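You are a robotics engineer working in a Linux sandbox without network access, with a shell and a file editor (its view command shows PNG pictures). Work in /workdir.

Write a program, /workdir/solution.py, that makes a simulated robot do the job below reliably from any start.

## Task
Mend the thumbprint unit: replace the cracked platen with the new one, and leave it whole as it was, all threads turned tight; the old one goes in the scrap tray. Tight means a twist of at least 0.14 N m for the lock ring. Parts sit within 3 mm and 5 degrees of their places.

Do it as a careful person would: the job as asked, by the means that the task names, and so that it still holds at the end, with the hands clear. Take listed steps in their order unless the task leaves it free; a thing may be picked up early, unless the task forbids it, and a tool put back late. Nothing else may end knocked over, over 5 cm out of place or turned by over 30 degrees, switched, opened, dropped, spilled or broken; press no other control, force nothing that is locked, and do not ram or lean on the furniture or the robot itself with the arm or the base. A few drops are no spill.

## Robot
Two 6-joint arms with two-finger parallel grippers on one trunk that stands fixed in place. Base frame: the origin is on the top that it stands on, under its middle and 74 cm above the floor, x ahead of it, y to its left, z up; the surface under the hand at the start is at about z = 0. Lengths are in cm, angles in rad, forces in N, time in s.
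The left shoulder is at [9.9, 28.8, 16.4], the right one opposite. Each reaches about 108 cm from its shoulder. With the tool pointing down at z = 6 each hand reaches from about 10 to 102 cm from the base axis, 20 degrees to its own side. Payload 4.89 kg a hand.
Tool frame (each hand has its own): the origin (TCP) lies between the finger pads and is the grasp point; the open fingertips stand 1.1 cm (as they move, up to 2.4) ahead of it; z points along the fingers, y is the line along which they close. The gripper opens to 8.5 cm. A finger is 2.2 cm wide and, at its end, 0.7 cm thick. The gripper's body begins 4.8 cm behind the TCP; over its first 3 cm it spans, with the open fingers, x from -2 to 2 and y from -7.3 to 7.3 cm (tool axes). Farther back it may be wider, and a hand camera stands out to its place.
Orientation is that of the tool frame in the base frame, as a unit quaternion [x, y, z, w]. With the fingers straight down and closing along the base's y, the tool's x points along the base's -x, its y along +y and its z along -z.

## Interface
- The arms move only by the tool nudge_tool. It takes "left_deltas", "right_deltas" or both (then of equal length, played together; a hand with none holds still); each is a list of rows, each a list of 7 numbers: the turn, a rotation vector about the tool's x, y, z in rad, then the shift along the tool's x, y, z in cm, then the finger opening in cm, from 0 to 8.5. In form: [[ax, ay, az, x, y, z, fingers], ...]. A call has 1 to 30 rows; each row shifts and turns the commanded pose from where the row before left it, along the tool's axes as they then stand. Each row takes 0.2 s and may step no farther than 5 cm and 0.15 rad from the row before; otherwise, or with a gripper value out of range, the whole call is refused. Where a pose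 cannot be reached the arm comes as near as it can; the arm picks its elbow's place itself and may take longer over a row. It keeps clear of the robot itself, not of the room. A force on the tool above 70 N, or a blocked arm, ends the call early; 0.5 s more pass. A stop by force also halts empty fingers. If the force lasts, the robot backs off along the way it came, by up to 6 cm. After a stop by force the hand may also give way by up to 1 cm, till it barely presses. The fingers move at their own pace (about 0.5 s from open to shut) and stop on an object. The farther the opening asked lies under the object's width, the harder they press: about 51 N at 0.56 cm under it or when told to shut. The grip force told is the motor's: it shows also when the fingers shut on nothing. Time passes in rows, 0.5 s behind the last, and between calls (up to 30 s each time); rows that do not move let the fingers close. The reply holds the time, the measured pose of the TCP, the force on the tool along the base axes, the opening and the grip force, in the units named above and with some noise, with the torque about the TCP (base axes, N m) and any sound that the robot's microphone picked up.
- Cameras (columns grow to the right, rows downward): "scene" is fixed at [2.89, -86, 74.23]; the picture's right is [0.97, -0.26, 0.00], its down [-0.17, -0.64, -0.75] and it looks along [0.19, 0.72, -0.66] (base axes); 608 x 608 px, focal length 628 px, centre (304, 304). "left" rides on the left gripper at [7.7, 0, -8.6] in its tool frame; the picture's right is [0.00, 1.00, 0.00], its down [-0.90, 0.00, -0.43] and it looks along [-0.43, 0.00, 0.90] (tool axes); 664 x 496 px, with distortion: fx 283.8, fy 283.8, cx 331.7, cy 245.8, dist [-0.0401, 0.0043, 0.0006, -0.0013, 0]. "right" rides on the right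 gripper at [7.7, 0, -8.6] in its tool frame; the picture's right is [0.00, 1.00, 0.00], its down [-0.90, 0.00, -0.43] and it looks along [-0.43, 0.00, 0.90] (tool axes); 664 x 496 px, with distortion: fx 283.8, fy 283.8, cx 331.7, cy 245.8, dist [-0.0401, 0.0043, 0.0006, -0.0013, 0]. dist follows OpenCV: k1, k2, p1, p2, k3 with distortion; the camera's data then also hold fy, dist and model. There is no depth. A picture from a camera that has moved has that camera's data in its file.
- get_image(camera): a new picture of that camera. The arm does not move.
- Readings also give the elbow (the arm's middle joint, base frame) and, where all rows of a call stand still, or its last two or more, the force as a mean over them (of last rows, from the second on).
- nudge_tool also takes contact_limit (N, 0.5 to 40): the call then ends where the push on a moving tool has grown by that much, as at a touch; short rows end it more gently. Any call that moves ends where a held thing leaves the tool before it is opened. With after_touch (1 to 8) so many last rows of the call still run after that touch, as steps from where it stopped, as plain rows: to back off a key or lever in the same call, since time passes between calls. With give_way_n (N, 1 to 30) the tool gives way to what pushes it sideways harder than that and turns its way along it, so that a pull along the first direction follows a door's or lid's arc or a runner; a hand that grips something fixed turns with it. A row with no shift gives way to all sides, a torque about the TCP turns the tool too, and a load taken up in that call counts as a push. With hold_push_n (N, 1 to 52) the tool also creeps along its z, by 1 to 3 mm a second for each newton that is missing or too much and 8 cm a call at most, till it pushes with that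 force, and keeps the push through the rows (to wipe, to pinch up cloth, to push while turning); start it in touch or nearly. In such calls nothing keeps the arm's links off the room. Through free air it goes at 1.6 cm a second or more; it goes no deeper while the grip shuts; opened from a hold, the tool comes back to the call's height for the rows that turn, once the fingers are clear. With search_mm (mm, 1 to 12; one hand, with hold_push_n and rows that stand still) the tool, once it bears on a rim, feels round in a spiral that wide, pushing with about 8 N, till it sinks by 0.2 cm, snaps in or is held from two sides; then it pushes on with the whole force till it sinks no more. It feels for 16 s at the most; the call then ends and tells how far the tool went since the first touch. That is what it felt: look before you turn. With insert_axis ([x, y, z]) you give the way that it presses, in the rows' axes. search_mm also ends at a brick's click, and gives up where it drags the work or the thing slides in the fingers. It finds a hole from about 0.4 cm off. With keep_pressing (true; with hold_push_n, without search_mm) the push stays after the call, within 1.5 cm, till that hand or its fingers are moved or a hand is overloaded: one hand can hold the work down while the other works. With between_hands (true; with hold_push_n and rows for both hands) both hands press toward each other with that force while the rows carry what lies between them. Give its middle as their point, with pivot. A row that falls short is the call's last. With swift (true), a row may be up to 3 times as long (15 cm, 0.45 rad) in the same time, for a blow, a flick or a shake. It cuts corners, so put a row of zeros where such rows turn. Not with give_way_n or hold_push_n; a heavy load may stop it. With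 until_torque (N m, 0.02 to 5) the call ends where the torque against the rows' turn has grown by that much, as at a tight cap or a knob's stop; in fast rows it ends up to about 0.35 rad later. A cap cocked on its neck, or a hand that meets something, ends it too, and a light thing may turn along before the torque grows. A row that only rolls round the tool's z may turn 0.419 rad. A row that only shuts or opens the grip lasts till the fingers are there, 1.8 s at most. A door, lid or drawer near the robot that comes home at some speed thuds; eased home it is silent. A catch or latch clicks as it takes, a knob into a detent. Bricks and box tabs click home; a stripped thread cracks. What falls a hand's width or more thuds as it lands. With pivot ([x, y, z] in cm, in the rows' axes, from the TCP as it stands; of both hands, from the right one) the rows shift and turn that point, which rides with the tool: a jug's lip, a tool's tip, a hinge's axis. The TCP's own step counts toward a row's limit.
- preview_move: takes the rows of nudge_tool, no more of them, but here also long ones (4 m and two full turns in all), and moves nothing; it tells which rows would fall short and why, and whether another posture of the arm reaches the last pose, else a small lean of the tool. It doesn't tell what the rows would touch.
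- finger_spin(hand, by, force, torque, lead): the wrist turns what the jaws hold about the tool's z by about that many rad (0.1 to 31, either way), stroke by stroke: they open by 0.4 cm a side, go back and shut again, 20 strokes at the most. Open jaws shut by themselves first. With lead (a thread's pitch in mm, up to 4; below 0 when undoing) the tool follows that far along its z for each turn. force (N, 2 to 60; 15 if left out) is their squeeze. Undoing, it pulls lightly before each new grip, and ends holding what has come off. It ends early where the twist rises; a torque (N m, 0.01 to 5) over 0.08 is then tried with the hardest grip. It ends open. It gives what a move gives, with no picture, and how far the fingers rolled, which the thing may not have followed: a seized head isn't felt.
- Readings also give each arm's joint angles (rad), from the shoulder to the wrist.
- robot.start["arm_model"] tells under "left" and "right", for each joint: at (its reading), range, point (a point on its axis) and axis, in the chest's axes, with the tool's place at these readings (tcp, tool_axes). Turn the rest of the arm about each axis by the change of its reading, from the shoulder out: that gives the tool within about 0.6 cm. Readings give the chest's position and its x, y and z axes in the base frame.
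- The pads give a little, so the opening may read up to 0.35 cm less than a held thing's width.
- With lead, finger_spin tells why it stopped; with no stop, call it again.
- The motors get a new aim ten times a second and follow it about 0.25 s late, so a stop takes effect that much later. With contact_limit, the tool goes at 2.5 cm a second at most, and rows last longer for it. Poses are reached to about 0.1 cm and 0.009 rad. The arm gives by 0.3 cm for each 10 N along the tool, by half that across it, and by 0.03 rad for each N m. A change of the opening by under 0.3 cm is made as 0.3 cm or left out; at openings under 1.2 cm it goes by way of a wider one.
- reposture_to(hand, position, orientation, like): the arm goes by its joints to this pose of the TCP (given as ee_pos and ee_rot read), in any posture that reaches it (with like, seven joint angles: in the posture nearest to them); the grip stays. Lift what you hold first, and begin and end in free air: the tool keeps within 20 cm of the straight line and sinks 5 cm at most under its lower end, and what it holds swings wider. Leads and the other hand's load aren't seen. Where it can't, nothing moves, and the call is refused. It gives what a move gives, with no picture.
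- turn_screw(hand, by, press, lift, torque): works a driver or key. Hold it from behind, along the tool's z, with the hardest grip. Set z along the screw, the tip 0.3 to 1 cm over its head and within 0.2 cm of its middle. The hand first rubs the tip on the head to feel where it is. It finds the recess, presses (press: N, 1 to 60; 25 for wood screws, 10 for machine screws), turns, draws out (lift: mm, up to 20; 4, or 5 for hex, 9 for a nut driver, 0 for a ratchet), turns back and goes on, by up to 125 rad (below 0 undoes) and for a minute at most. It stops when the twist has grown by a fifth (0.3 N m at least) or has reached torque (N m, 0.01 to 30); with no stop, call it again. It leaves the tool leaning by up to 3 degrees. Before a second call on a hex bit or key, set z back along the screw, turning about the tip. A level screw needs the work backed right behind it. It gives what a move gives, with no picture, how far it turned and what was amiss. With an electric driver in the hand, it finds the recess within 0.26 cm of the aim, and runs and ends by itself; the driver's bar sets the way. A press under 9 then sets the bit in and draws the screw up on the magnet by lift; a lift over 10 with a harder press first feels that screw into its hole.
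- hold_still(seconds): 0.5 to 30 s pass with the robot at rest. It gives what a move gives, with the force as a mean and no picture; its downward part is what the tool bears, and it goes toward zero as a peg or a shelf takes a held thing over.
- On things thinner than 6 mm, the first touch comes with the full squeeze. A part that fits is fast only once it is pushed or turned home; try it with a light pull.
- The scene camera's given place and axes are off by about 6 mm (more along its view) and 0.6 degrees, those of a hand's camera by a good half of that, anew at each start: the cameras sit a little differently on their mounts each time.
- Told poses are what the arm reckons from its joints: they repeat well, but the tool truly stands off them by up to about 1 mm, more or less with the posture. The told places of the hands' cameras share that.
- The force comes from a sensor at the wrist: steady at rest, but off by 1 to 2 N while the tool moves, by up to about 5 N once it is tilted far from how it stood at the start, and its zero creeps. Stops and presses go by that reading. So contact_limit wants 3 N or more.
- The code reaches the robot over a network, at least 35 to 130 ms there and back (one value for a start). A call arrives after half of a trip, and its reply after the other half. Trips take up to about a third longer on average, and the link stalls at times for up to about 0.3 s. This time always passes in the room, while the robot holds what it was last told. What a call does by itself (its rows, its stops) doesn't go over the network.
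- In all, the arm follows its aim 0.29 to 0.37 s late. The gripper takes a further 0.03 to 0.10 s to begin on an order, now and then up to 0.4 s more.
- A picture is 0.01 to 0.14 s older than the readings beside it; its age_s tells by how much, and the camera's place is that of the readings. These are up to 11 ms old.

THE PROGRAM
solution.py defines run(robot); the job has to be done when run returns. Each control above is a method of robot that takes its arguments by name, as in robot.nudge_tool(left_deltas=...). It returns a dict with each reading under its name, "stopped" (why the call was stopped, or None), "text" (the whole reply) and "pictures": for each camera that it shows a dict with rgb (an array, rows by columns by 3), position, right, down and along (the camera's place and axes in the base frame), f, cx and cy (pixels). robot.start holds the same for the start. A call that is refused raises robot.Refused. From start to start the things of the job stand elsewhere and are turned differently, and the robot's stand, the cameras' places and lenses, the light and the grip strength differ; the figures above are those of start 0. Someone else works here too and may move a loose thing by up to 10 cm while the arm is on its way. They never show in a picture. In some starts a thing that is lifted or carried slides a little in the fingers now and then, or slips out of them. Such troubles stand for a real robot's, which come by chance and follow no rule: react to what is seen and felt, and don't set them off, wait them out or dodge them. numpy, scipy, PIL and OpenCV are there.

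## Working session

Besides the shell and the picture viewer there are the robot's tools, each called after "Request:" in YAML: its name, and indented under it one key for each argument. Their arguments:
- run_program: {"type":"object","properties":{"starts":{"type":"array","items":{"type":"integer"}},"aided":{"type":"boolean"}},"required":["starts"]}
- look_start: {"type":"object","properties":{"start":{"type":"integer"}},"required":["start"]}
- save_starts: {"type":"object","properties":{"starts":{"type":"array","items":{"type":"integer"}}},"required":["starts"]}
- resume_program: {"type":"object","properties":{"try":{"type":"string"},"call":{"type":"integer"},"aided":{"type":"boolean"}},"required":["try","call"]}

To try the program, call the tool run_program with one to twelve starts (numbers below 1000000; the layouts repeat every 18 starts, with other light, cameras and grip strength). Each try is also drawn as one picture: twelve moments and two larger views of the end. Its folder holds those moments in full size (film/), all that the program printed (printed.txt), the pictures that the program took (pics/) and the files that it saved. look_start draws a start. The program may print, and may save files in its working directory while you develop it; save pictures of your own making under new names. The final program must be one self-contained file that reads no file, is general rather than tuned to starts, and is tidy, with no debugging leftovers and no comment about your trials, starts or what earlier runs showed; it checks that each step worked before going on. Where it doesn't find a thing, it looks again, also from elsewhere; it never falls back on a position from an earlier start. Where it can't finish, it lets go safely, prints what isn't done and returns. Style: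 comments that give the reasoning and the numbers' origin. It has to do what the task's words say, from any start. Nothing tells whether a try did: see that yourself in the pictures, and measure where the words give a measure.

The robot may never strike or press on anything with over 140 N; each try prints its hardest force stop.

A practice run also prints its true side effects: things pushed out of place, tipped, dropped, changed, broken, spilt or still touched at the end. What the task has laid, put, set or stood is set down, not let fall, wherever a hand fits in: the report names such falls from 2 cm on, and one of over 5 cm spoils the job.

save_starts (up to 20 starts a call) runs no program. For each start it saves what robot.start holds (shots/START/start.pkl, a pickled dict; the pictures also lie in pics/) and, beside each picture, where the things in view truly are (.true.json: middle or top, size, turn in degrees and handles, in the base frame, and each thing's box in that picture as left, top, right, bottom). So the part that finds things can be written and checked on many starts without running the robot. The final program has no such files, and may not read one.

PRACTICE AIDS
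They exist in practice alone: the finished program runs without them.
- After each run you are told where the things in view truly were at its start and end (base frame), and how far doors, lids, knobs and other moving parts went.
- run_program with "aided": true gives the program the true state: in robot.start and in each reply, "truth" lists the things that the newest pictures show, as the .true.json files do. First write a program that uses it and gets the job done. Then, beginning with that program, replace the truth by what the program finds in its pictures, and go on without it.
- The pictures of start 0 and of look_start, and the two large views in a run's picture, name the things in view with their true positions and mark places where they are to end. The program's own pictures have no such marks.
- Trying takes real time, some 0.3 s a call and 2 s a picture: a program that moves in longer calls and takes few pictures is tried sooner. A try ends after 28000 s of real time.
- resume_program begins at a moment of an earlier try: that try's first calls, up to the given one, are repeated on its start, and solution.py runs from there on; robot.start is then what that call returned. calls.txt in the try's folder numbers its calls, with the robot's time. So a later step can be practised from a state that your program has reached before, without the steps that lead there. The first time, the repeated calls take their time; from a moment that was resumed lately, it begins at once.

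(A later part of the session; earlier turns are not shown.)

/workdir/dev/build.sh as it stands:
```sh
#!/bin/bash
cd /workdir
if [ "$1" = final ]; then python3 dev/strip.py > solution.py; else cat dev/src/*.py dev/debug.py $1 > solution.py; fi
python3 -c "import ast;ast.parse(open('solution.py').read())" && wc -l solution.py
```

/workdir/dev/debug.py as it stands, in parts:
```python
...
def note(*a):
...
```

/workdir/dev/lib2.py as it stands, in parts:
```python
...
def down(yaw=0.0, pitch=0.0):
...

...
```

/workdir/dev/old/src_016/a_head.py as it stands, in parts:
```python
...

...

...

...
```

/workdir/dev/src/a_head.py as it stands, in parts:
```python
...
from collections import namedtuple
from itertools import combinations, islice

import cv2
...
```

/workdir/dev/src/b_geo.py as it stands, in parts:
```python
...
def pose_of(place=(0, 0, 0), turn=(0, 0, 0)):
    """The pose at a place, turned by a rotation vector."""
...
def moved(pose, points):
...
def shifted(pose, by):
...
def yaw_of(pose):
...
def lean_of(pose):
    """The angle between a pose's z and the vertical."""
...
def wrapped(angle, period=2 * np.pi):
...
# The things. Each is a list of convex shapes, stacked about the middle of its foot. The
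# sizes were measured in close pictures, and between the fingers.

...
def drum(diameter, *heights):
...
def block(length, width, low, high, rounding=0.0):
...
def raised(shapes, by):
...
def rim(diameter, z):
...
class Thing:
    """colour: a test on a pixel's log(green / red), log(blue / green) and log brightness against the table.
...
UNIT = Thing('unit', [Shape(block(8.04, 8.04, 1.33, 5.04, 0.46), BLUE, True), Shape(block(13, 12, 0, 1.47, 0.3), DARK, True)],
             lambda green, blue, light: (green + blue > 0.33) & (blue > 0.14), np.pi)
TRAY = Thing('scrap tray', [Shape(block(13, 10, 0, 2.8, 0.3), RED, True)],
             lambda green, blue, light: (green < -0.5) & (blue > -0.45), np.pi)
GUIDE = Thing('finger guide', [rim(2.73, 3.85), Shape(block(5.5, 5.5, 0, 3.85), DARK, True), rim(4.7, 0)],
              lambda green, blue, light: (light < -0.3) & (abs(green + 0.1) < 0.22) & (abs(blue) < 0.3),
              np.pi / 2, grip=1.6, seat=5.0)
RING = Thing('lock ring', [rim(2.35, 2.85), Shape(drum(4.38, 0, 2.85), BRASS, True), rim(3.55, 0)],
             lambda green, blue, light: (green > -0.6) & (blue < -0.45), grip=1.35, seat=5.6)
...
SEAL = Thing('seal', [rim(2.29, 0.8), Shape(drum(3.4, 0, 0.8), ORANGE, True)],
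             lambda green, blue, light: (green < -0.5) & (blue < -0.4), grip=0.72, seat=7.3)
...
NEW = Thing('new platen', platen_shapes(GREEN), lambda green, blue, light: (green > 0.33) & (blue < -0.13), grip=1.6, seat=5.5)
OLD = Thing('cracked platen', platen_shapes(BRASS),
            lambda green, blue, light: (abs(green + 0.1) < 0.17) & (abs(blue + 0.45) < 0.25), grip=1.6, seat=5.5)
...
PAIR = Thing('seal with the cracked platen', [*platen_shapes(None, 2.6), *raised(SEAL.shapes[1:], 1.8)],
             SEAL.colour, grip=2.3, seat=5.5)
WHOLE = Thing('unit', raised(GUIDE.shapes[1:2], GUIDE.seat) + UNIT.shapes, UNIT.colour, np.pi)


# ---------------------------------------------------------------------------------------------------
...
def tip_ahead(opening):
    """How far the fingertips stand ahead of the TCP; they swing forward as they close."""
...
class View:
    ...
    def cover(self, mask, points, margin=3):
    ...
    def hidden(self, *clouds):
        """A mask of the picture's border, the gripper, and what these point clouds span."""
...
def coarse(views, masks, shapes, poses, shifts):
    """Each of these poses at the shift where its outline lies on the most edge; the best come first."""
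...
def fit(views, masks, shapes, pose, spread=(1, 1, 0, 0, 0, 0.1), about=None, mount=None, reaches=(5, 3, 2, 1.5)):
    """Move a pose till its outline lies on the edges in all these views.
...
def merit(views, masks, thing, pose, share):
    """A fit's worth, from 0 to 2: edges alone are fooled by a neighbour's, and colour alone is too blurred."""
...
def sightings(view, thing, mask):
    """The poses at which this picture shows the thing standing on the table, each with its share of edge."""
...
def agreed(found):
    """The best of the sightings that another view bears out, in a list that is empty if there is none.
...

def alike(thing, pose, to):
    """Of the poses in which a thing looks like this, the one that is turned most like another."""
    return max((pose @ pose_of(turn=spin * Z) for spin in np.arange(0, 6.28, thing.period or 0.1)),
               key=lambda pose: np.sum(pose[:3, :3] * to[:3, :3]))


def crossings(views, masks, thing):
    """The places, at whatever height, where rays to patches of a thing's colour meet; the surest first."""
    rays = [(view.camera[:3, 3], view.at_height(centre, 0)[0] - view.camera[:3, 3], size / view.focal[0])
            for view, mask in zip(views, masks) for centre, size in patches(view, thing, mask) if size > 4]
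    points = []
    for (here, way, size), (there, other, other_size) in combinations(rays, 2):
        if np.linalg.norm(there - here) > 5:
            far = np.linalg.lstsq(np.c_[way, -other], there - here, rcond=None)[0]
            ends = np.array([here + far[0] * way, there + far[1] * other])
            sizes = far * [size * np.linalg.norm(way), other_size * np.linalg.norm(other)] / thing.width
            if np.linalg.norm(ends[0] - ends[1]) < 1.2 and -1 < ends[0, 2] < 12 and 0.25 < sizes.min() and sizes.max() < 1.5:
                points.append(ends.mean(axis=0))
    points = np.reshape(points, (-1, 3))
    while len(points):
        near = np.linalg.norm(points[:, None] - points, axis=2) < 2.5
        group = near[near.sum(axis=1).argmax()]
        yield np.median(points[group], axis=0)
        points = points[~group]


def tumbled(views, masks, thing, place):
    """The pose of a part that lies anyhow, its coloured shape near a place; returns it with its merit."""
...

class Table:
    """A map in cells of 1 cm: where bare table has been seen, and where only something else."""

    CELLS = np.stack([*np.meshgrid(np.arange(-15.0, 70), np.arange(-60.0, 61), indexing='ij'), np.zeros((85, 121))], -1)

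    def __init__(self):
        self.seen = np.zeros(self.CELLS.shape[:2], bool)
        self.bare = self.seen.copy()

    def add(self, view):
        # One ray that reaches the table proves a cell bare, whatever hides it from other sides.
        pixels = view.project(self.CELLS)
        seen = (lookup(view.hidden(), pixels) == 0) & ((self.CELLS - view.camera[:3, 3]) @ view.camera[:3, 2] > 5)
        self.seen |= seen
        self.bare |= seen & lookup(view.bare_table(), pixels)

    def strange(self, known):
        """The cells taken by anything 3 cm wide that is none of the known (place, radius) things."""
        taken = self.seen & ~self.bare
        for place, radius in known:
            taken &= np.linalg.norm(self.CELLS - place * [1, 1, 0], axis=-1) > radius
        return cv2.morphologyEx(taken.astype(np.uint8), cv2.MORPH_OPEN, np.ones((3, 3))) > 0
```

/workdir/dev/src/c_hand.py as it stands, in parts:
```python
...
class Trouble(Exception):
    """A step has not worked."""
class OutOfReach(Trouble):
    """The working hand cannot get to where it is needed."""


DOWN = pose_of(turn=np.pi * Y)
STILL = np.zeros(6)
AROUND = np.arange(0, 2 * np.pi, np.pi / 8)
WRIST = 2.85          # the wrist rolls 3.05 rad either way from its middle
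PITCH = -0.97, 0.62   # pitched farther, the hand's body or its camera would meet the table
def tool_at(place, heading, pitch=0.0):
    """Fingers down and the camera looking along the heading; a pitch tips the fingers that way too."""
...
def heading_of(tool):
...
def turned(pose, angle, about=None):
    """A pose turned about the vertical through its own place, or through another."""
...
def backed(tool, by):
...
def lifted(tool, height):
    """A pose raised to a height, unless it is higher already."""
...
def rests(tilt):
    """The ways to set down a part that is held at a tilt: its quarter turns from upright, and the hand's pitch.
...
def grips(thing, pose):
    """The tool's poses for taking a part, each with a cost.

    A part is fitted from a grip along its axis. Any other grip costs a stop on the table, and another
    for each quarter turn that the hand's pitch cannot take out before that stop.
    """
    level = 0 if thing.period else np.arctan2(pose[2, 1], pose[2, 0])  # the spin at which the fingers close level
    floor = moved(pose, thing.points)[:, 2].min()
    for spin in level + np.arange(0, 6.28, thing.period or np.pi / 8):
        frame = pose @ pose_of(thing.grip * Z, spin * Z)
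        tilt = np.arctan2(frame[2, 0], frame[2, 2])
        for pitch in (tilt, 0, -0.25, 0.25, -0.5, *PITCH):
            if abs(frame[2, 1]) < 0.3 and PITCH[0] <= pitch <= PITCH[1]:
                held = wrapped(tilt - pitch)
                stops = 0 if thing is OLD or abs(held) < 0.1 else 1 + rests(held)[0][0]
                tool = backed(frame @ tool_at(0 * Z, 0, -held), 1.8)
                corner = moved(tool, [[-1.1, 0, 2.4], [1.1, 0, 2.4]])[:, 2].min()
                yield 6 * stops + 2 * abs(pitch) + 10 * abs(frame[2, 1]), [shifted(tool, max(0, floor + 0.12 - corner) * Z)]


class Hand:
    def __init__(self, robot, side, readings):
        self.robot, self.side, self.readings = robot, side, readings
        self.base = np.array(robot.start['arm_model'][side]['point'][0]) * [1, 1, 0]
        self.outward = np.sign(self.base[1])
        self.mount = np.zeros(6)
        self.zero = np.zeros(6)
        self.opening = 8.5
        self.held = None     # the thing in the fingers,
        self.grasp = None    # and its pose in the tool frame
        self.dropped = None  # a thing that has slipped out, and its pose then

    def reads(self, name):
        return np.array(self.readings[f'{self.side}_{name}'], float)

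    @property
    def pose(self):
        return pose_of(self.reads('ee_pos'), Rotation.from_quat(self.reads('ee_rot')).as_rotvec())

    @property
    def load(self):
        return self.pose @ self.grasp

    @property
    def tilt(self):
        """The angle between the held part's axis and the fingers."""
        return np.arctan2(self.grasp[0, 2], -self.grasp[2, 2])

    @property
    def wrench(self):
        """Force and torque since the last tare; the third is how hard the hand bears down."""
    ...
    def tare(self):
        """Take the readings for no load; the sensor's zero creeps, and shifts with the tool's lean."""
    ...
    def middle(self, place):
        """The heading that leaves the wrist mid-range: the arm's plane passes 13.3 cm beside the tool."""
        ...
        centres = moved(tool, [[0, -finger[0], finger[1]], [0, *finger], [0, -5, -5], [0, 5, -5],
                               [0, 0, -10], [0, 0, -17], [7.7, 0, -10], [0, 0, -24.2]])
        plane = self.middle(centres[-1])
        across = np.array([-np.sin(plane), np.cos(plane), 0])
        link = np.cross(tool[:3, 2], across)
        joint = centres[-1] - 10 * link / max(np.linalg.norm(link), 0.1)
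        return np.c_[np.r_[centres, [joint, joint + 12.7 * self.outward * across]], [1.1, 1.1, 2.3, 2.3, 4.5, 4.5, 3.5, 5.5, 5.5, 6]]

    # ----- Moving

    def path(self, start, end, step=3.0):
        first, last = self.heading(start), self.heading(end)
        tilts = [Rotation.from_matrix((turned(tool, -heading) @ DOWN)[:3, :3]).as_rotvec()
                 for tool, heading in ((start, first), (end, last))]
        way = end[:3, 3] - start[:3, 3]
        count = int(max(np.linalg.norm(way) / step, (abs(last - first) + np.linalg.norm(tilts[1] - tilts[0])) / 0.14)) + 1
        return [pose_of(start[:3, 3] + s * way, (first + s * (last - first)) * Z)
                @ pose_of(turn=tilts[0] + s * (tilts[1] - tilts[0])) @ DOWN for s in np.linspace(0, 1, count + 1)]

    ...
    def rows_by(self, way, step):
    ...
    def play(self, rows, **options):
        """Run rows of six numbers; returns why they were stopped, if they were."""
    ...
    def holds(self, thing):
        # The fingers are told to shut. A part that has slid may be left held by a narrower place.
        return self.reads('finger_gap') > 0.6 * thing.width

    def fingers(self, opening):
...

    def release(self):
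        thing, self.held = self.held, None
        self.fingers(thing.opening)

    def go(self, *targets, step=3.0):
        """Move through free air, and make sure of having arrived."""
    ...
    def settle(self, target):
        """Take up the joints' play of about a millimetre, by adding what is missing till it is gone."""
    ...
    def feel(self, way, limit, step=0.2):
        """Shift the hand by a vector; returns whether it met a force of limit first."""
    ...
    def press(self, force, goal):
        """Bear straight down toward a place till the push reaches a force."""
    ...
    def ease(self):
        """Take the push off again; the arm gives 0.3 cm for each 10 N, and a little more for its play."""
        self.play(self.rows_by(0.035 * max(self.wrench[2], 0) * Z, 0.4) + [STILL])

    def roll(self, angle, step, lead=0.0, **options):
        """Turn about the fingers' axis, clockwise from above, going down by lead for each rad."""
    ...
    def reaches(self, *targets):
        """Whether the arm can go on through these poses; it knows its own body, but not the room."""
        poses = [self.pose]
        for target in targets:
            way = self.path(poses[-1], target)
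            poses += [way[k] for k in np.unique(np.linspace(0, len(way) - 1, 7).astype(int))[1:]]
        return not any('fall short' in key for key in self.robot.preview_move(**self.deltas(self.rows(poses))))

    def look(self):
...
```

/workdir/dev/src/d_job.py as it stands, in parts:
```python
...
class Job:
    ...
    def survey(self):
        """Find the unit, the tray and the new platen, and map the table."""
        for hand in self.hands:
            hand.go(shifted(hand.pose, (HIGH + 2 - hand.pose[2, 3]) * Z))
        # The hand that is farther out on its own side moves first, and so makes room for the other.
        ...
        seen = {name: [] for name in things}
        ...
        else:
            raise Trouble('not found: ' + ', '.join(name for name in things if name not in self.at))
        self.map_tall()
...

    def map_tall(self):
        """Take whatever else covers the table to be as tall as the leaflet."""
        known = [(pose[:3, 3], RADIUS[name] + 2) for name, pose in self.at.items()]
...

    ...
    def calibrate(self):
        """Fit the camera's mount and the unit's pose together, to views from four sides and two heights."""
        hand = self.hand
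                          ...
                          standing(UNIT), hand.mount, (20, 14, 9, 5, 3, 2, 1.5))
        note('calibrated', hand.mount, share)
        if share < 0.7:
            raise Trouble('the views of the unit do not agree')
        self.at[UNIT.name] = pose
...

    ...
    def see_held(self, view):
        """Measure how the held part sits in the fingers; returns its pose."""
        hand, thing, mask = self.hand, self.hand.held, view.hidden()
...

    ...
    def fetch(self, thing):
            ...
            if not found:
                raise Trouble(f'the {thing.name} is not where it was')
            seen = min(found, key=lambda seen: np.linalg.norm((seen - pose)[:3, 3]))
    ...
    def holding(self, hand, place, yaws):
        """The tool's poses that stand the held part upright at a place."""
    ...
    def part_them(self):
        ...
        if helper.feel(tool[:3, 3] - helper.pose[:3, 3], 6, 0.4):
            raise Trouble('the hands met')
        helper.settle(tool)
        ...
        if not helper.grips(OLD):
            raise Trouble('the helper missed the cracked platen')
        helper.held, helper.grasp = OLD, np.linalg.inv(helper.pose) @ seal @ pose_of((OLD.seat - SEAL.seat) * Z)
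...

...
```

View /tmp/a.png

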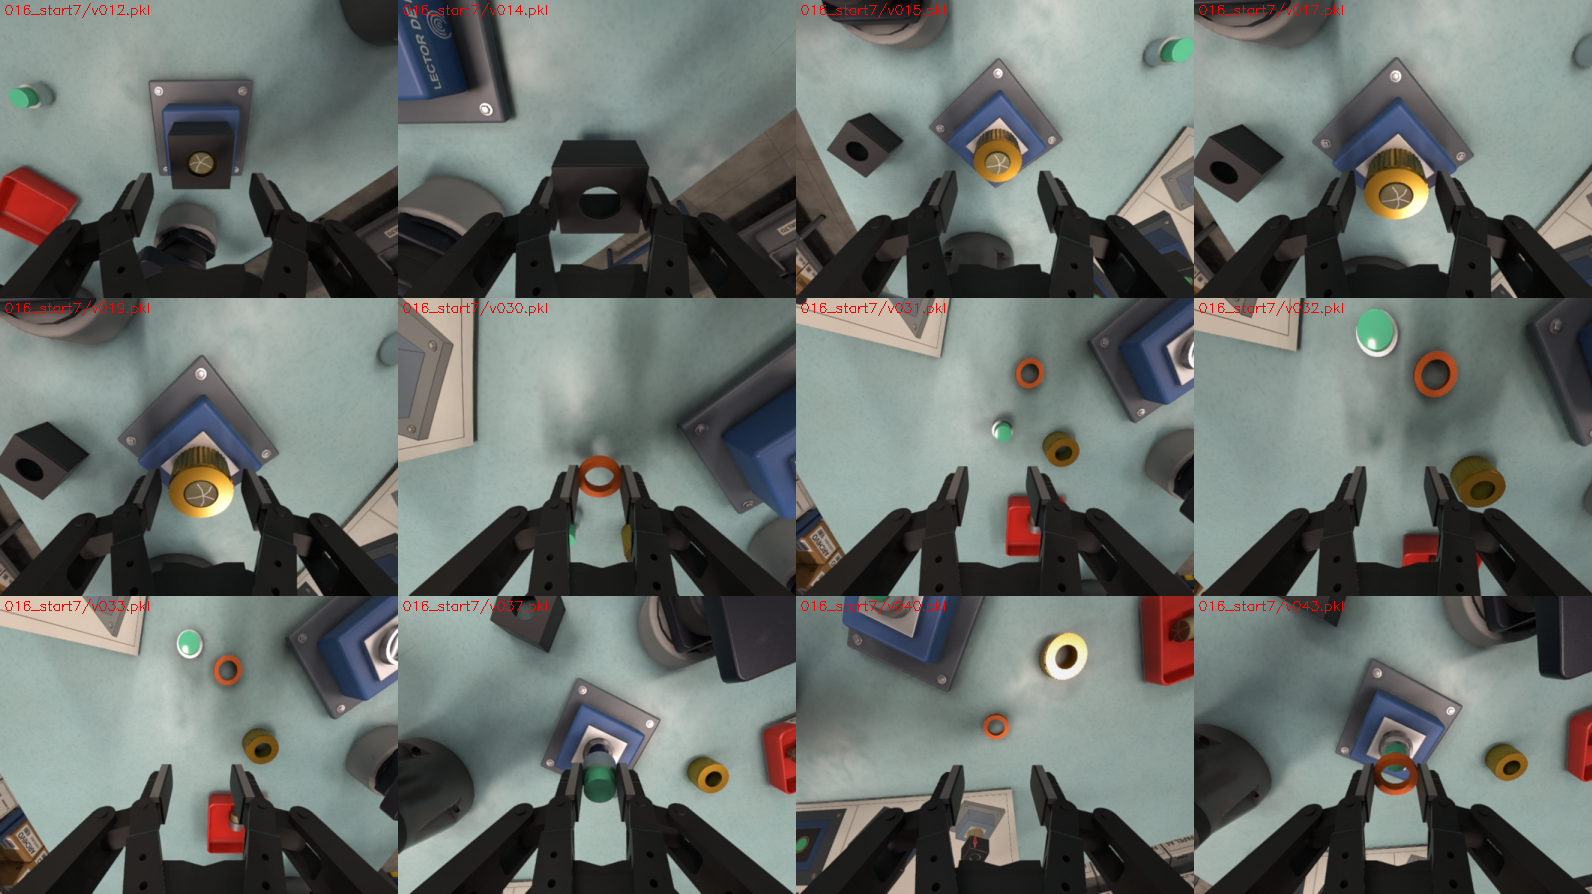

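```bash
cd /workdir && python3 - <<'E'
import re
p='dev/src/b_geo.py'; s=open(p).read()
old=s[s.index('def alike('):s.index('def crossings(')]
s=s.replace(old,'''def alike(thing, pose, to):
    """Of the poses in which a thing looks like this, the one that is turned most like another."""
    turn = pose[:3, :3].T @ to[:3, :3]
    spin = np.arctan2(turn[1, 0] - turn[0, 1], turn[0, 0] + turn[1, 1])
    return pose @ pose_of(turn=(spin - wrapped(spin, thing.period) if thing.period else spin) * Z)


''')
open(p,'w').write(s)

p='dev/src/c_hand.py'; s=open(p).read()
s=s.replace('''yield 6 * stops + 2 * abs(pitch) + 10 * abs(frame[2, 1]), [shifted(tool, max(0, floor + 0.12 - corner) * Z)]''',
'''yield 6 * stops + 2 * abs(pitch) + 10 * abs(frame[2, 1]), shifted(tool, max(0, floor + 0.12 - corner) * Z)''')
s=s.replace('''        self.mount = np.zeros(6)
        self.zero''','''        self.hub = tool_at((28, 12 * self.outward, 20), -0.6 * self.outward)  # in the open, amid its reach
        self.mount = np.zeros(6)
        self.calibrated = False
        self.zero''')
s=s.replace('''    @property
    def tilt(self):''','''    @property
    def lowest(self):
        """The height of the held part's lowest point, or of the fingertips."""
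        return moved(self.load, self.held.points)[:, 2].min() if self.held else self.pose[2, 3] - 2.5

    @property
    def tilt(self):''')
s=s.replace('''    # ----- Moving

''','''    def holding(self, place, heading, pitch):
        """The pose that has the held part's middle over a place, and its lowest point at that height."""
        tool = tool_at(0 * Z, heading, pitch)
        load = tool @ self.grasp
        return shifted(tool, place - np.r_[moved(load, self.held.middle)[:2], moved(load, self.held.points)[:, 2].min()])

    # ----- Moving

''')
s=s.replace('''        """Take the push off again; the arm gives 0.3 cm for each 10 N, and a little more for its play."""
        self.play(self.rows_by(0.035 * max(self.wrench[2], 0) * Z, 0.4) + [STILL])''',
'''        """Take a push or pull off again; the arm gives 0.3 cm for each 10 N, and a little more for its play."""
        if abs(self.wrench[2]) > 2:
            self.play(self.rows_by(0.035 * self.wrench[2] * Z, 0.4) + [STILL])''')
s=s.replace('''np.linspace(0, len(way) - 1, 7).astype(int))[1:]]''','''np.linspace(0, len(way) - 1, 30 // len(targets) + 1).astype(int))[1:]]''')
s=s.replace('''    def release(self):
        thing, self.held = self.held, None
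        self.fingers(thing.opening)

''','')
open(p,'w').write(s)
E
cat > dev/src/d_bench.py <<'E'


# ---------------------------------------------------------------------------------------------------
# Knowing the table, and moving over it

HIGH = 34.0   # the TCP's height for looking round: the leaflet, the tallest thing here, stands 27 cm
CLEAR = 10.2  # things are carried with their foot at this height, 1.3 cm over the whole unit
SIDES = (-2.3, -0.8, 0.8, 2.3)  # four headings, off the wrist's middle, that see a thing from all round
# The trunk between the arms, as columns (x, y, top).
TRUNK = np.array([[x, y, 10.0] for x in range(-10, 7, 2) for y in (-3, 3)] + [[x, 0, 60.0] for x in (-6, -3, 0)])


def apart(first, second):
    """The level distance between places."""
    return np.linalg.norm((first - second)[..., :2], axis=-1)


class Bench:
    def __init__(self, robot):
        readings = dict(robot.start)
        self.hands = [Hand(robot, side, readings) for side in ('right', 'left')]
        self.hand, self.helper = self.hands
        self.table = Table()
        self.fixed = TRUNK                # columns that the hands keep away from
        self.stack = [PAIR, RING, GUIDE]  # what sits in the unit, from the bottom up
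        self.at = {}                      # the last known poses of the other things that no hand holds,
        self.unsure = set()               # and which of them may no longer lie like that

    def where(self, thing):
        return shifted(self.at[UNIT], thing.seat * Z) if thing in self.stack else self.at[thing]

    # ----- Moving

    def obstacles(self, but=None):
        return np.concatenate([self.fixed] + [moved(pose, thing.tops) for thing, pose in self.at.items() if thing is not but])

    def crowding(self, hand, tool, opening, columns):
        """A cost for coming within 3 cm of the obstacles or, but for the fingers, the table; a touch costs 9."""
        balls = hand.balls(tool, opening)
        gaps = balls[:, None, :3] - columns
        gaps[..., 2] = np.maximum(gaps[..., 2], 0)
        room = np.linalg.norm(gaps, axis=2).min(axis=1)
        room[2:] = np.minimum(room[2:], balls[2:, 2])
        return np.sum(np.maximum(3 + balls[:, 3] - room, 0) ** 3) / 3

    def choose(self, hand, options, opening, but=None):
        """Of these (cost, pose) the cheapest in reach, counting in the want of room and the wrist's turn."""
        columns, now, ranked = self.obstacles(but), hand.heading(hand.pose), []
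        for cost, tool in options:
            crowding, heading = self.crowding(hand, tool, opening, columns), hand.heading(tool)
            # The wrist, 24 cm behind the TCP, cannot come down much nearer than that to its arm's base.
            cramped = max(0, 26.5 - apart(backed(tool, 24)[:3, 3], hand.base))
            if crowding < 25 and abs(heading - hand.middle(tool[:3, 3])) < WRIST:
                ranked.append((cost + crowding + 2 * cramped + 0.2 * abs(heading - now), tool))
        for k, (cost, tool) in enumerate(sorted(ranked, key=lambda option: option[0])[:40]):
            if hand.reaches(lifted(hand.pose, 16), hand.hub, lifted(tool, 16), shifted(tool, -0.5 * Z)):
                note('chose', k, 'of', len(ranked), cost, tool[:3, 3], hand.heading(tool), lean_of(tool @ DOWN))
                return tool
        raise OutOfReach(f'the {hand.side} hand has no room or reach there')

    def travel(self, hand, target):
        """Go up, across and down to a pose, by a way that has room for the camera to swing round."""
        start = hand.pose
        headings = np.array([hand.heading(start), hand.heading(target)])
        if apart(start[:3, 3], target[:3, 3]) < 1.5 and np.ptp(headings) < 0.2 and start[:3, 2] @ target[:3, 2] > 0.98:
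            return hand.go(target)
        ways, columns = [], self.obstacles()
        for cost, height in ((0, CLEAR + start[2, 3] - hand.lowest), (3, HIGH)):
            first, last = lifted(start, height), lifted(target, height)
            ways += [(cost, [first, last]), (cost + 2, [first, lifted(hand.hub, height), last])]
            for share in (0, 0.5, 1):
                place = first[:3, 3] + share * (last - first)[:3, 3]
                if np.abs(headings - hand.middle(place)).max() < WRIST:
                    ways.append((cost + 0.5, [first, *(shifted(end, place - end[:3, 3]) for end in (first, last)), last]))
        ways.sort(key=lambda way: way[0] + max(self.crowding(hand, tool, hand.reads('finger_gap'), columns)
                                               for leg in zip(way[1], way[1][1:]) for tool in hand.path(*leg)))
        return hand.go(*next((way for _, way in ways if hand.reaches(*way, target)), ways[0][1]), target)

    def stand_by(self, hand):
        self.travel(hand, tool_at((34, 46 * hand.outward, HIGH + 2), 0))

    def look_at(self, hand, place, turn, height, back=0.0):
        """A view of a place, at a heading this far off the wrist's middle; from farther off if need be."""
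        heading = hand.middle(place) + turn
        over = place * [1, 1, 0] + (-back * np.cos(heading), -back * np.sin(heading), height)
        options = [(0.6 * np.linalg.norm(aside) + 0.4 * up, tool_at(over + aside + up * Z, heading))
                   for aside in grid(8, 8) for up in (0, 8, 16) if height + up <= HIGH + 4]
        self.travel(hand, self.choose(hand, options, hand.opening))
        hand.play([STILL])
        return hand.look()

    # ----- Finding things

    def survey(self):
        """Find the unit, the tray and the new platen, map the table, and settle which hand works."""
        for hand in self.hands:
            hand.go(lifted(hand.pose, HIGH + 2))
        # The hand that is farther out on its own side moves last, and so is not in the other's way.
        order = sorted(self.hands, key=lambda hand: hand.outward * hand.pose[1, 3])
        seen = {UNIT: [], TRAY: [], NEW: []}
        for count, (x, y, turn) in enumerate([(32, 16, 0), (20, 16, 0), (16, 12, 1.2), (26, 30, 0), (18, 14, -1.2), (42, 18, 0)]):
            for hand in order:
                hand.go(tool_at((x, hand.outward * y, HIGH), -hand.outward * turn))
            for hand in order:
                view = hand.look()
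                self.table.add(view)
                for thing in seen:
                    seen[thing] += sightings(view, self.looks(thing), view.hidden())
            found = {thing: pose for thing in seen for pose in agreed(seen[thing])}
            if count and len(found) == len(seen):
                break
        else:
            raise Trouble('not found: ' + ', '.join(thing.name for thing in seen if thing not in found))
        self.at = found
        self.map_fixed()
        self.hand, self.helper = self.hands if found[UNIT][1, 3] + found[NEW][1, 3] < 10 else self.hands[::-1]
        self.stand_by(self.helper)

    def looks(self, thing):
        return WHOLE if thing is UNIT and GUIDE in self.stack else thing

    def map_fixed(self):
        """Take whatever else covers the table to be as tall as the leaflet."""
        known = [(pose[:3, 3], thing.radius + 2) for thing, pose in self.at.items()]
        strange = self.table.strange(known + [(hand.base, 13) for hand in self.hands] + [(-2 * X, 10)])
        self.fixed = np.r_[TRUNK, self.table.CELLS[::2, ::2][strange[::2, ::2]] + 27 * Z]

    def find(self, hand, thing):
        """Look at the unit or the tray from above, and follow it if it has been moved."""
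        for turn in (0, 0, 1.5, -1.5, 0.8, -0.8):
            pose = self.at[thing]
            view = self.look_at(hand, pose[:3, 3], turn, 22)
            mask = view.hidden(moved(hand.load, hand.held.points)) if hand.held else view.hidden()
            for share, seen in sightings(view, self.looks(thing), mask):
                note('find', thing.name, seen[:2, 3], np.degrees(yaw_of(seen)), share)
                if apart(seen[:3, 3], pose[:3, 3]) < 15:
                    self.at[thing] = alike(thing, seen, pose)
                    self.unsure.discard(thing)
                    if apart(seen[:3, 3], pose[:3, 3]) < 2:
                        return
                    break
        raise Trouble(f'the {thing.name} is not to be seen')

    def calibrate(self):
        """Fit the camera's mount and the unit's pose together, to views from four sides and two heights."""
        hand, mount = self.hand, np.zeros(6)
        self.find(hand, UNIT)
        pose = self.at[UNIT]
        views = [self.look_at(hand, pose[:3, 3], turn, height) for height, sides in ((13, SIDES), (19, SIDES[::-1])) for turn in sides]
        masks = [view.hidden() if GUIDE in self.stack else view.hidden(moved(pose, STACK)) for view in views]
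        pose, share = fit(views, masks, self.looks(UNIT).shapes, pose, mount=mount, reaches=(20, 14, 9, 5, 3, 2, 1.5))
        note('calibrated', mount, share)
        if share < 0.75:
            raise Trouble('the views of the unit do not agree')
        self.at[UNIT], hand.mount, hand.calibrated = pose, mount, True
        if not self.helper.calibrated:
            for view in views:
                self.table.add(view)
            self.map_fixed()

    def locate(self, thing):
        """Search for a part that has been dropped or moved, and measure how it lies."""
        hand, last, unit = self.hand, self.at[thing][:3, 3], self.at[UNIT][:3, 3]
        hand.opening = 8.5
        self.at[thing] = pose_of(last - 20 * Z)  # out of the obstacles' way till it is found
        views, tried = [], []
        stations = np.array([[x, y, 0] for x, y in ((22, 0), (14, -18), (14, 18), (36, -18), (36, 18))], float)
        for station in (last, *sorted(stations, key=lambda station: apart(station, last))):
            views += [self.look_at(hand, station, turn, HIGH - 4) for turn in SIDES]
            places = [place for place in islice(crossings(views, [view.hidden() for view in views], thing), 12)
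                      if apart(self.fixed, place).min() > 1.5 and min(apart(arm.base, place) for arm in self.hands) > 8.5]
            # One that has fallen back into the unit may not stand out from it by its colour.
            for place in places[:3] + [unit + thing.seat * Z + thing.middle] * bool(apart(unit, last) < 5):
                if all(np.linalg.norm(place - other) > 2 for other in tried):
                    tried.append(place)
                    if self.measure(thing, place):
                        return
        raise Trouble(f'the {thing.name} is nowhere to be seen')

    def measure(self, thing, place):
        """Look closely at a place from all round; returns whether the part is there."""
        views = [self.look_at(self.hand, place, turn, max(13, place[2] + 9), 4) for turn in SIDES]
        masks = [view.hidden() for view in views]
        place = next((other for other in crossings(views, masks, thing) if np.linalg.norm(other - place) < 3), place)
        pose, worth = tumbled(views, masks, thing, place)
        note('measured', thing.name, place, pose[:3, 3], np.degrees(lean_of(pose)), worth)
        if worth > 1.0:
            self.at[thing] = pose
            self.unsure.discard(thing)
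        return worth > 1.0

    # ----- Measuring again, right before a touch

    def see(self, thing, view, *hiding):
        """Measure a thing where it should be; whatever stands loose may have been shifted."""
        views, masks, pose = [view], [view.hidden(*hiding)], self.at[thing]
        fits = [fit(views, masks, thing.shapes, pose)]
        if fits[0][1] < 0.8:
            turns = np.arange(-0.3, 0.31, 0.04) if thing.period or lean_of(pose) > 0.1 else [0]
            guess = coarse(views, masks, thing.shapes, [turned(pose, turn) for turn in turns], grid(1.8, 0.12))[0]
            fits.append(fit(views, masks, thing.shapes, guess))
        worth, pose = max(((merit(views, masks, thing, *one), one[0]) for one in fits), key=lambda one: one[0])
        note('see', thing.name, pose[:2, 3], np.degrees(yaw_of(pose)), worth, [round(float(one[1]), 2) for one in fits])
        if worth < (1.2 if thing is UNIT else 0.9):
            self.unsure.add(thing)
            raise Trouble(f'the {thing.name} is not where it was')
        self.at[thing] = pose
        return pose

    def see_unit(self, view, *hiding):
        return self.see(UNIT, view, moved(self.at[UNIT], STACK), *hiding)

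    def see_held(self, hand, view, carried=True):
        """Measure how the held part sits in the fingers; returns its pose."""
        pose = in_fingers(view, hand.held, view.tool @ hand.grasp, carried)
        note('held', hand.held.name, (np.linalg.inv(view.tool) @ pose - hand.grasp)[:3, 3], np.degrees(hand.tilt))
        hand.grasp = np.linalg.inv(view.tool) @ pose
        return pose
E
cat > dev/src/e_handling.py <<'E'


# ---------------------------------------------------------------------------------------------------
# Taking parts and setting them down

LEAD = 0.15 / (2 * np.pi)  # the ring's travel for each rad; its thread has a pitch of 1.5 mm


class Handling(Bench):
    def close_on(self, thing, pose):
        hand = self.hand
        hand.tare()
        hand.fingers(0)
        note('closed', thing.name, hand.reads('finger_gap'), hand.wrench[:3])
        if thing in self.stack:
            self.stack.remove(thing)
        if abs(hand.reads('finger_gap') - thing.width) > 0.4:
            hand.fingers(thing.opening)
            self.at[thing] = pose
            self.unsure.add(thing)
            raise Trouble(f'the fingers missed the {thing.name}')
        self.at.pop(thing, None)
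        self.unsure.discard(thing)
        # The pads centre it and square it up, leaving only its tilt about the line between them.
        hand.held, hand.grasp = thing, np.linalg.inv(hand.pose) @ pose
        squared = pose_of(moved(hand.grasp, thing.grip * Z) * [1, 0, 1], (np.pi - hand.tilt) * Y) @ pose_of(-thing.grip * Z)
        hand.grasp = alike(thing, squared, hand.grasp)
        self.see_held(hand, hand.look(), carried=False)

    def let_go(self, hand, sure=False):
        thing, self.at[hand.held], hand.held = hand.held, hand.load, None
        if not sure:
            self.unsure.add(thing)
        hand.fingers(thing.opening)

    def fetch(self, thing):
        """Take a part, from the unit or wherever it lies, and lift it clear."""
        hand = self.hand
        if hand.held is thing:
            return
        if hand.held:
            self.park(hand)
        if thing in self.unsure:
            self.locate(thing)
        pose = self.where(thing)
        grip = np.linalg.inv(pose) @ self.choose(hand, grips(thing, pose), thing.opening, thing)
        hand.opening = thing.opening
        top = moved(pose, thing.points)[:, 2].max()
        for _ in range(3):  # with the fingertips 1.5 cm over it
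            self.travel(hand, lifted(pose @ grip, top + 4))
            before, view = pose, hand.look()
            pose = shifted(self.see_unit(view), thing.seat * Z) if thing in self.stack else self.see(thing, view)
            if apart(before[:3, 3], pose[:3, 3]) < 0.4:
                break
        hand.go(lifted(pose @ grip, top + 3))
        if hand.feel((pose @ grip - hand.pose)[:3, 3], 5, 0.3):
            if thing not in self.stack:
                self.unsure.add(thing)
            raise Trouble(f'the fingers met something on their way to the {thing.name}')
        hand.settle(pose @ grip)
        self.close_on(thing, pose)
        if thing is RING:
            self.unscrew()
        self.lift_off()

    def get(self, thing):
        """Take a part along its axis; one that had to be taken otherwise is stood up and taken anew."""
        for _ in range(5):
            self.fetch(thing)
            if abs(self.hand.tilt) < 0.15:
                return
            self.park(self.hand)
        raise Trouble(f'the {thing.name} could not be stood up')

    def lift_off(self):
        """Draw the held part straight up.

        A push fit may hold more than the 18 N that the unit weighs. So the pull is kept to the 12 N that
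        4.5 mm of the arm's give make, and the part is rocked about its foot, ever wider, till it is free.
        """
        hand = self.hand
        hand.play(hand.rows_by(0.45 * Z, 0.16) + [STILL])
        for rock, axis in product((0.015, 0.03, 0.045, 0.06, 0.08), (X, Y)):
            note('pull', rock, hand.wrench[:3])
            if hand.wrench[2] > -5:
                return hand.go(shifted(hand.pose, max(0, CLEAR - hand.lowest) * Z), step=0.6)
            hand.play([np.r_[sense * rock * axis, 0, 0, 0] for sense in (1, 0, -1, -1, 0, 1, 0)], pivot=list(hand.grasp[:3, 3]))
        raise Trouble(f'the {hand.held.name} does not come off')

    def free_spots(self, hand):
        """Spots of bare table with room for the open hand, each with a cost; near the unit is cheap."""
        cells = self.table.CELLS
        room = cv2.distanceTransform(self.table.bare.astype(np.uint8), cv2.DIST_L2, 5)
        for thing, pose in self.at.items():
            room = np.minimum(room, apart(cells, pose[:3, 3]) - thing.radius)
        for column in self.fixed:
            room = np.minimum(room, apart(cells, column) - 3)
        # The helper's side is left to the helper.
        cost = 8 - np.minimum(room, 8) + 0.2 * apart(cells, self.at[UNIT][:3, 3]) + 0.1 * np.maximum(0, -hand.outward * cells[..., 1])
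        cost[(room < 4.5) | (abs(apart(cells, hand.base) - 48) > 20)] = np.inf
        while cost.min() < np.inf:
            spot = cells[np.unravel_index(cost.argmin(), cost.shape)]
            yield cost.min(), spot
            cost[apart(cells, spot) < 6] = np.inf

    def set_down(self, hand, spots, within=None):
        """Set the held part down on the best of these (cost, spot), upright if the hand can pitch so."""
        thing = hand.held
        for _ in range(3):
            tilt, now = hand.tilt, heading_of(hand.pose)
            tool = self.choose(hand, [(cost + 8 * turns + 15 * abs(lean), hand.holding(spot, now + turn, pitch + lean))
                                      for (cost, spot), (turns, pitch), turn, lean in product(spots, rests(tilt), AROUND, (0, 0.18, -0.18))
                                      if PITCH[0] <= pitch + lean <= PITCH[1]], thing.opening, within)
            self.travel(hand, shifted(tool, 4.5 * Z))
            if hand.calibrated:
                self.see_held(hand, hand.look())
            if abs(hand.tilt - tilt) < 0.1:
                break
        floor = spots[0][1][2]
        if not hand.feel((floor - 1.5 - hand.lowest) * Z, 4, 0.2) or hand.lowest > floor + 1.3:
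            self.table.bare[apart(self.table.CELLS, hand.load[:3, 3]) < 3] = False
            raise Trouble(f'the {thing.name} did not come down on a free spot')
        note('set', thing.name, hand.load[:3, 3], hand.lowest)
        upright = lean_of(hand.load) < 0.25 and abs(hand.tilt) < 0.3
        self.let_go(hand, sure=upright)
        if upright:
            self.at[thing] = pose_of(self.at[thing][:3, 3] * [1, 1, 0] + floor * Z, yaw_of(self.at[thing]) * Z)
        hand.go(shifted(hand.pose, 6 * Z), step=1.5)

    def park(self, hand):
        self.set_down(hand, list(islice(self.free_spots(hand), 8)))

    # ----- The thread

    def swing(self, sense):
        """The farthest heading, one way round, to which the hand can roll where it is."""
        hand, place = self.hand, self.hand.pose[:3, 3]
        headings = np.linspace(hand.middle(place) + sense * 2.5, hand.heading(hand.pose), 8)
        return next((heading for heading in headings if hand.reaches(tool_at(place, heading))), headings[-1])

    def regrip(self, heading, force):
        """Let go of the ring, roll to a heading, take it again and bear down on it.

        The joints' play drags the unit a little with each stroke, so the hand centres on it anew.
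        """
        hand = self.hand
        hand.ease()
        foot, above = hand.load[:3, 3], (RING.grip + 1.8) * Z
        self.let_go(hand)
        hand.go(tool_at(foot + above, heading_of(hand.pose)))
        hand.roll(hand.heading(hand.pose) - heading, 0.4)
        pose = shifted(self.see_unit(hand.look()), foot[2] * Z)
        hand.settle(tool_at(pose[:3, 3] + above, heading))
        self.close_on(RING, pose)
        hand.press(force, hand.pose[:3, 3] - 0.5 * Z)

    def unscrew(self):
        """Undo the held ring, about three turns, till a light pull lifts it."""
        hand = self.hand
        for _ in range(20):
            level = hand.pose
            if not hand.feel(0.5 * Z, 5, 0.1):
                return
            hand.settle(level)
            # The unit stands loose: the push keeps it from turning along while the ring is still tight.
            self.regrip(self.swing(-1), 12)
            hand.roll(-0.5, 0.05, LEAD)
            note('loosened', hand.wrench)
            if hand.wrench[5] < -0.3:
                break
            hand.ease()
            hand.roll(hand.heading(hand.pose) - self.swing(1), 0.25, LEAD)
        raise Trouble('the lock ring does not come off')

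    def screw(self):
        """Run the held ring down its thread, and tighten it to 0.25 N m: as it was, and well over the 0.14 asked."""
        hand = self.hand
        for _ in range(20):
            self.regrip(self.swing(1), 3)
            # A stop takes hold 0.35 s late, and the twist rises steeply; so even the free turns are slow.
            if hand.roll(hand.heading(hand.pose) - self.swing(-1), 0.06, LEAD, until_torque=0.12):
                note('snug', hand.load[:3, 3], hand.wrench)
                self.regrip((self.swing(1) + self.swing(-1)) / 2 + 0.4, 10)
                for _ in range(25):
                    hand.roll(0.03, 0.05, LEAD)
                    note('tighten', hand.wrench[5])
                    if hand.wrench[5] > 0.25:
                        return
        raise Trouble('the lock ring does not get tight')
E
cat > dev/src/f_job.py <<'E'


# ---------------------------------------------------------------------------------------------------
# The job

# mouth: the height at which the part's foot meets the stack.  past: that at which it is past all rims.
# push: the force to bring it there.  tips: the opening at which the fingertips stand on its top.
# home: the force that seats it; push fits take up to 45 N, and the seal's is a light one.
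Fit = namedtuple('Fit', 'mouth past push tips home')
FITS = {NEW: Fit(6.3, 5.9, 4, 0.6, 3), SEAL: Fit(8.7, 8.1, 20, 2.45, 25),
        RING: Fit(8.7, 6.2, 4, 3.0, 3), GUIDE: Fit(8.7, 5.6, 5, 3.6, 47)}


class Job(Handling):
    def __init__(self, robot):
        super().__init__(robot)
        self.troubles = Trouble, robot.Refused

    # ----- Taking the unit apart

    def set_aside(self, thing):
        self.fetch(thing)
        self.park(self.hand)

    def part_them(self):
        """Lift out the seal, and pull the cracked platen out of it with the other hand.

        The hands meet at a right angle, each pitched 45 degrees toward the other: the helper takes the
        platen's foot from the side, and the working hand draws the seal off along its fingers.
        """
        if OLD in (*self.at, self.helper.held):
            return
        self.get(PAIR)
        hand, helper = self.hand, self.helper
        across = -hand.outward * np.pi / 2
        places = np.array([[x, -y * hand.outward, 17.0] for x in (28, 34) for y in (3, 8)])
        self.travel(hand, self.choose(hand, [(0.2 * apart(place, places[0]), tool_at(place, across, np.pi / 4))
                                             for place in places], PAIR.width))
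        view = hand.look()
        pair = self.see_held(hand, view)
        # The 2.2 cm wide fingers pass 4 mm beyond the seal, their pads' ends 1.1 cm past the platen's axis.
        side = backed(tool_at(moved(pair, 0.3 * Z), -across, np.pi / 4), 1.3)
        helper.opening = 5
        self.travel(helper, backed(side, 9))
        try:
            helper.go(backed(side, 3.5))
            if helper.feel((side - helper.pose)[:3, 3], 6, 0.4):
                raise Trouble('the hands met')
            helper.settle(side)
            helper.fingers(0)
            glass = view.cover(np.zeros(view.rgb.shape[:2], np.uint8), moved(pair, drum(1.8, OLD.height)), 0) > 0
            note('helper', helper.reads('finger_gap'), OLD.colour(*view.tints)[glass].mean())
            if abs(helper.reads('finger_gap') - OLD.width) < 0.3:
                self.pull_apart(pair)
            elif helper.holds(OLD) or OLD.colour(*view.tints)[glass].mean() > 0.2:
                raise Trouble('the helper missed the cracked platen')
            else:  # nothing to feel and nothing to see: it has not come along
                self.at[OLD] = shifted(self.at[UNIT], OLD.seat * Z)
                self.unsure.add(OLD)
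            hand.held, hand.grasp = SEAL, hand.grasp @ pose_of((SEAL.seat - PAIR.seat) * Z)
        finally:
            if not helper.held:
                helper.fingers(5)
            helper.go(backed(side, 9), tool_at(backed(side, 9)[:3, 3] + 12 * helper.outward * Y, -across))

    def pull_apart(self, pair):
        hand, helper = self.hand, self.helper
        helper.grasp = np.linalg.inv(helper.pose) @ pair
        try:
            hand.go(shifted(hand.pose, 3.5 * pair[:3, 2]), step=0.12)
        except Trouble:
            if hand.dropped and helper.holds(OLD):  # the seal has stayed on the glass
                hand.dropped, helper.held = None, PAIR
            raise
        if not helper.holds(OLD):
            raise Trouble('the helper lost the cracked platen')
        helper.held = OLD

    def scrap(self):
        """Lay the cracked platen in the tray; the working hand does it if the helper has had to put it down."""
        if self.helper.held is OLD:
            self.stand_by(self.hand)
            hand = self.helper
        else:
            self.fetch(OLD)
            hand = self.hand
        self.find(hand, TRAY)
        # The floor lies 0.4 cm up, and the open fingers need 3.2 cm to the walls.
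        self.set_down(hand, [(0.5 * np.hypot(x, y), moved(self.at[TRAY], (x, y, 0.4))) for x in (0, -3, 3) for y in (0, -1.5, 1.5)], TRAY)
        self.find(hand, TRAY)
        if np.any(np.abs((np.linalg.inv(self.at[TRAY]) @ self.at[OLD])[:2, 3]) > (6.5, 5)):
            raise Trouble('the cracked platen lies beside the tray')
        self.stand_by(self.helper)

    # ----- Putting it together

    def put_in(self, thing):
        hand = self.hand
        self.get(thing)
        self.bring(FITS[thing].mouth + 0.4)
        self.lower()
        if thing is RING:
            self.screw()
        hand.ease()
        self.let_go(hand)
        self.press_home(thing)
        del self.at[thing]
        self.unsure.discard(thing)
        self.stack.append(thing)

    def bring(self, height):
        """Hold the part upright on the unit's axis with its foot at this height, measuring both in one picture."""
        hand, thing, unit = self.hand, self.hand.held, self.at[UNIT]
        # The guide fits any of four ways round, but goes back as it was if the wrist allows.
        heading = heading_of(hand.pose) + yaw_of(unit) - yaw_of(hand.load)
        options = [(10 * bool(thing.period and turn), hand.holding(unit[:3, 3] + thing.seat * Z, heading + turn, -hand.tilt))
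                   for turn in AROUND[::4 if thing.period else 1]]
        self.travel(hand, shifted(self.choose(hand, options, thing.opening), (CLEAR - thing.seat) * Z))
        for _ in range(5):
            view = hand.look()
            held = self.see_held(hand, view)
            goal = alike(thing, shifted(self.see_unit(view, moved(held, thing.points)), height * Z), held)
            note('line', (goal - held)[:3, 3])
            if abs(hand.tilt) > 0.3:
                raise Trouble(f'the {thing.name} has turned in the fingers')
            hand.settle(goal @ np.linalg.inv(hand.grasp))
            if np.linalg.norm((goal - held)[:3, 3]) < 0.12:
                return

    def lower(self):
        """Lower the held part onto the stack, trying round about if it meets a rim."""
        hand, thing = self.hand, self.hand.held
        goal = hand.pose[:3, 3] + (thing.seat - 0.15 - hand.load[2, 3]) * Z
        hand.tare()
        for radius, angle in [(0, 0), *product((0.08, 0.16), np.arange(6) * np.pi / 3)]:
            aim = goal + (radius * np.cos(angle), radius * np.sin(angle), 0)
            if radius:
                hand.ease()
                hand.settle(shifted(hand.pose, (aim - hand.pose[:3, 3]) * [1, 1, 0] + 0.15 * Z))
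            hand.press(FITS[thing].push, aim)
            note('lowered', thing.name, radius, hand.load[:3, 3])
            if hand.load[2, 3] < FITS[thing].past:
                return
        # It cannot sit in the fingers as it seems to; a fresh grip is known better.
        hand.ease()
        self.lift_off()
        self.park(hand)
        raise Trouble(f'the {thing.name} does not go in')

    def press_home(self, thing):
        """Press on a part's top with the fingertips; their height then tells whether it is in its place."""
        hand = self.hand
        hand.go(lifted(hand.pose, 13), step=1.5)
        unit, heading = self.see_unit(hand.look()), heading_of(hand.pose)
        hand.opening = FITS[thing].tips
        home = unit[:3, 3] + (thing.seat + thing.height + tip_ahead(hand.opening)) * Z
        hand.settle(tool_at(home * [1, 1, 0] + 12.2 * Z, heading))
        hand.tare()
        hand.press(FITS[thing].home, home - 0.4 * Z)
        proud = hand.pose[2, 3] - home[2]
        note('home', thing.name, proud)
        hand.ease()
        hand.go(lifted(hand.pose, 14), step=1.5)
        if abs(proud) > 0.2:
            raise Trouble(f'the {thing.name} sits {10 * proud:+.0f} mm off its place')

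    # ----- When a step goes wrong

    def get_clear(self):
        """Raise both hands, leaving a part that is stuck in the unit there, and take note of what has fallen."""
        for hand in (self.hand, self.helper):
            with suppress(*self.troubles):
                if hand.pose[2, 3] < 13:
                    hand.ease()
                    if hand.held and hand.feel(0.8 * Z, 6, 0.1):
                        hand.ease()
                        self.let_go(hand)
                hand.go(lifted(hand.pose, 16), step=1.0)
            if hand.dropped:
                (thing, self.at[thing]), hand.dropped = hand.dropped, None
                self.unsure.add(thing)

    def recover(self, change_hands):
        """Make ready for another try: with the helper empty and out of the way, and the unit found again."""
        if UNIT not in self.at:
            return
        if change_hands:
            self.hand, self.helper = self.helper, self.hand
        if self.helper.held:
            self.stand_by(self.hand)
            self.park(self.helper)
        self.stand_by(self.helper)
        if self.hand.calibrated:
            self.find(self.hand, UNIT)
        else:
            self.calibrate()

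    def attempt(self, step):
        """Try a step till it works, eight times at most; returns whether it did."""
        trouble = None
        for _ in range(8):
            try:
                if trouble:
                    self.recover(isinstance(trouble, OutOfReach) and trouble.hand is self.hand)
                step()
                return True
            except self.troubles as error:
                trouble = error
                print('Trouble:', trouble)
                note('TROUBLE', trouble)
                self.get_clear()
        return False

    def leave(self):
        """Put down whatever is still held, and take both hands away."""
        for hand in sorted(self.hands, key=lambda hand: bool(hand.held)):
            with suppress(*self.troubles):
                if hand.held:
                    self.park(hand)
            with suppress(*self.troubles):
                self.stand_by(hand)


def run(robot):
    job = Job(robot)
    steps = {'find the things': job.survey,
             'measure the unit': job.calibrate,
             'take off the finger guide': partial(job.set_aside, GUIDE),
             'undo the lock ring': partial(job.set_aside, RING),
             'take the cracked platen out': job.part_them,
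             'set the seal aside': partial(job.set_aside, SEAL),
             'lay the cracked platen in the tray': job.scrap,
             **{f'put in the {thing.name}': partial(job.put_in, thing) for thing in FITS}}
    undone = list(steps)
    for name, step in steps.items():
        note('STEP', name)
        if job.attempt(step):
            undone.remove(name)
        elif step != job.scrap:  # the unit can be made whole without that one
            break
    job.leave()
    print('Not done: ' + '; '.join(undone) if undone else 'The unit is mended.')
E
rm dev/src/d_job.py
python3 - <<'E'
p='/workdir/dev/src/a_head.py'; s=open(p).read()
s=s.replace('''from itertools import combinations, islice
''','''from contextlib import suppress
from functools import partial
from itertools import combinations, islice, product
''')
open(p,'w').write(s)
p='/workdir/dev/src/c_hand.py'; s=open(p).read()
s=s.replace('''    """The working hand cannot get to where it is needed."""
''','''    def __init__(self, hand):
        super().__init__(f'the {hand.side} hand cannot get to where it is needed')
        self.hand = hand
''')
open(p,'w').write(s)
p='/workdir/dev/src/d_bench.py'; s=open(p).read()
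s=s.replace("raise OutOfReach(f'the {hand.side} hand has no room or reach there')","raise OutOfReach(hand)")
open(p,'w').write(s)
p='/workdir/dev/src/b_geo.py'; s=open(p).read()
s=s.replace('''WHOLE = Thing('unit', raised(GUIDE.shapes[1:2], GUIDE.seat) + UNIT.shapes, UNIT.colour, np.pi)
''','''WHOLE = Thing('unit', raised(GUIDE.shapes[1:2], GUIDE.seat) + UNIT.shapes, UNIT.colour, np.pi)
STACK = block(5.6, 5.6, 5, 9)  # the room on the unit that its parts may fill
''')
s=s.replace('''class Table:''','''def in_fingers(view, thing, pose, carried):
    """The pose of a held part that was last known at this one."""
    views, masks, twist = [view], [view.hidden()], 0.02 * bool(thing.period)
    pads = shifted(view.tool, moved(pose, thing.grip * Z) - view.tool[:3, 3])
    # Its height in the fingers is known from taking it, and better than one picture can tell.
    fits = [(0.15, fit(views, masks, thing.shapes, pose, (0.3, 0.1, 0, 0, 0, twist), pads))]
    if carried:  # it may have slid along the pads, and turned between them
        poses = [pads @ pose_of(turn=tilt * Y) @ np.linalg.inv(pads) @ pose for tilt in np.arange(-0.6, 0.61, 0.1)]
        for guess in [pose] + coarse(views, masks, thing.shapes, poses, grid(1.4, 0.1, pads[:3, 0], pads[:3, 2]))[:4]:
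            fits.append((0, fit(views, masks, thing.shapes, guess, (0.5, 0.1, 0.5, 0, 0.2, twist), pads)))
    return max(fits, key=lambda one: one[0] + merit(views, masks, thing, *one[1]))[1][0]


class Table:''')
open(p,'w').write(s)
E
dev/build.sh && python3 -c "
import sys; sys.path.insert(0,'dev'); import vt; print('ok')"
```

```text
1425 solution.py
ok
```

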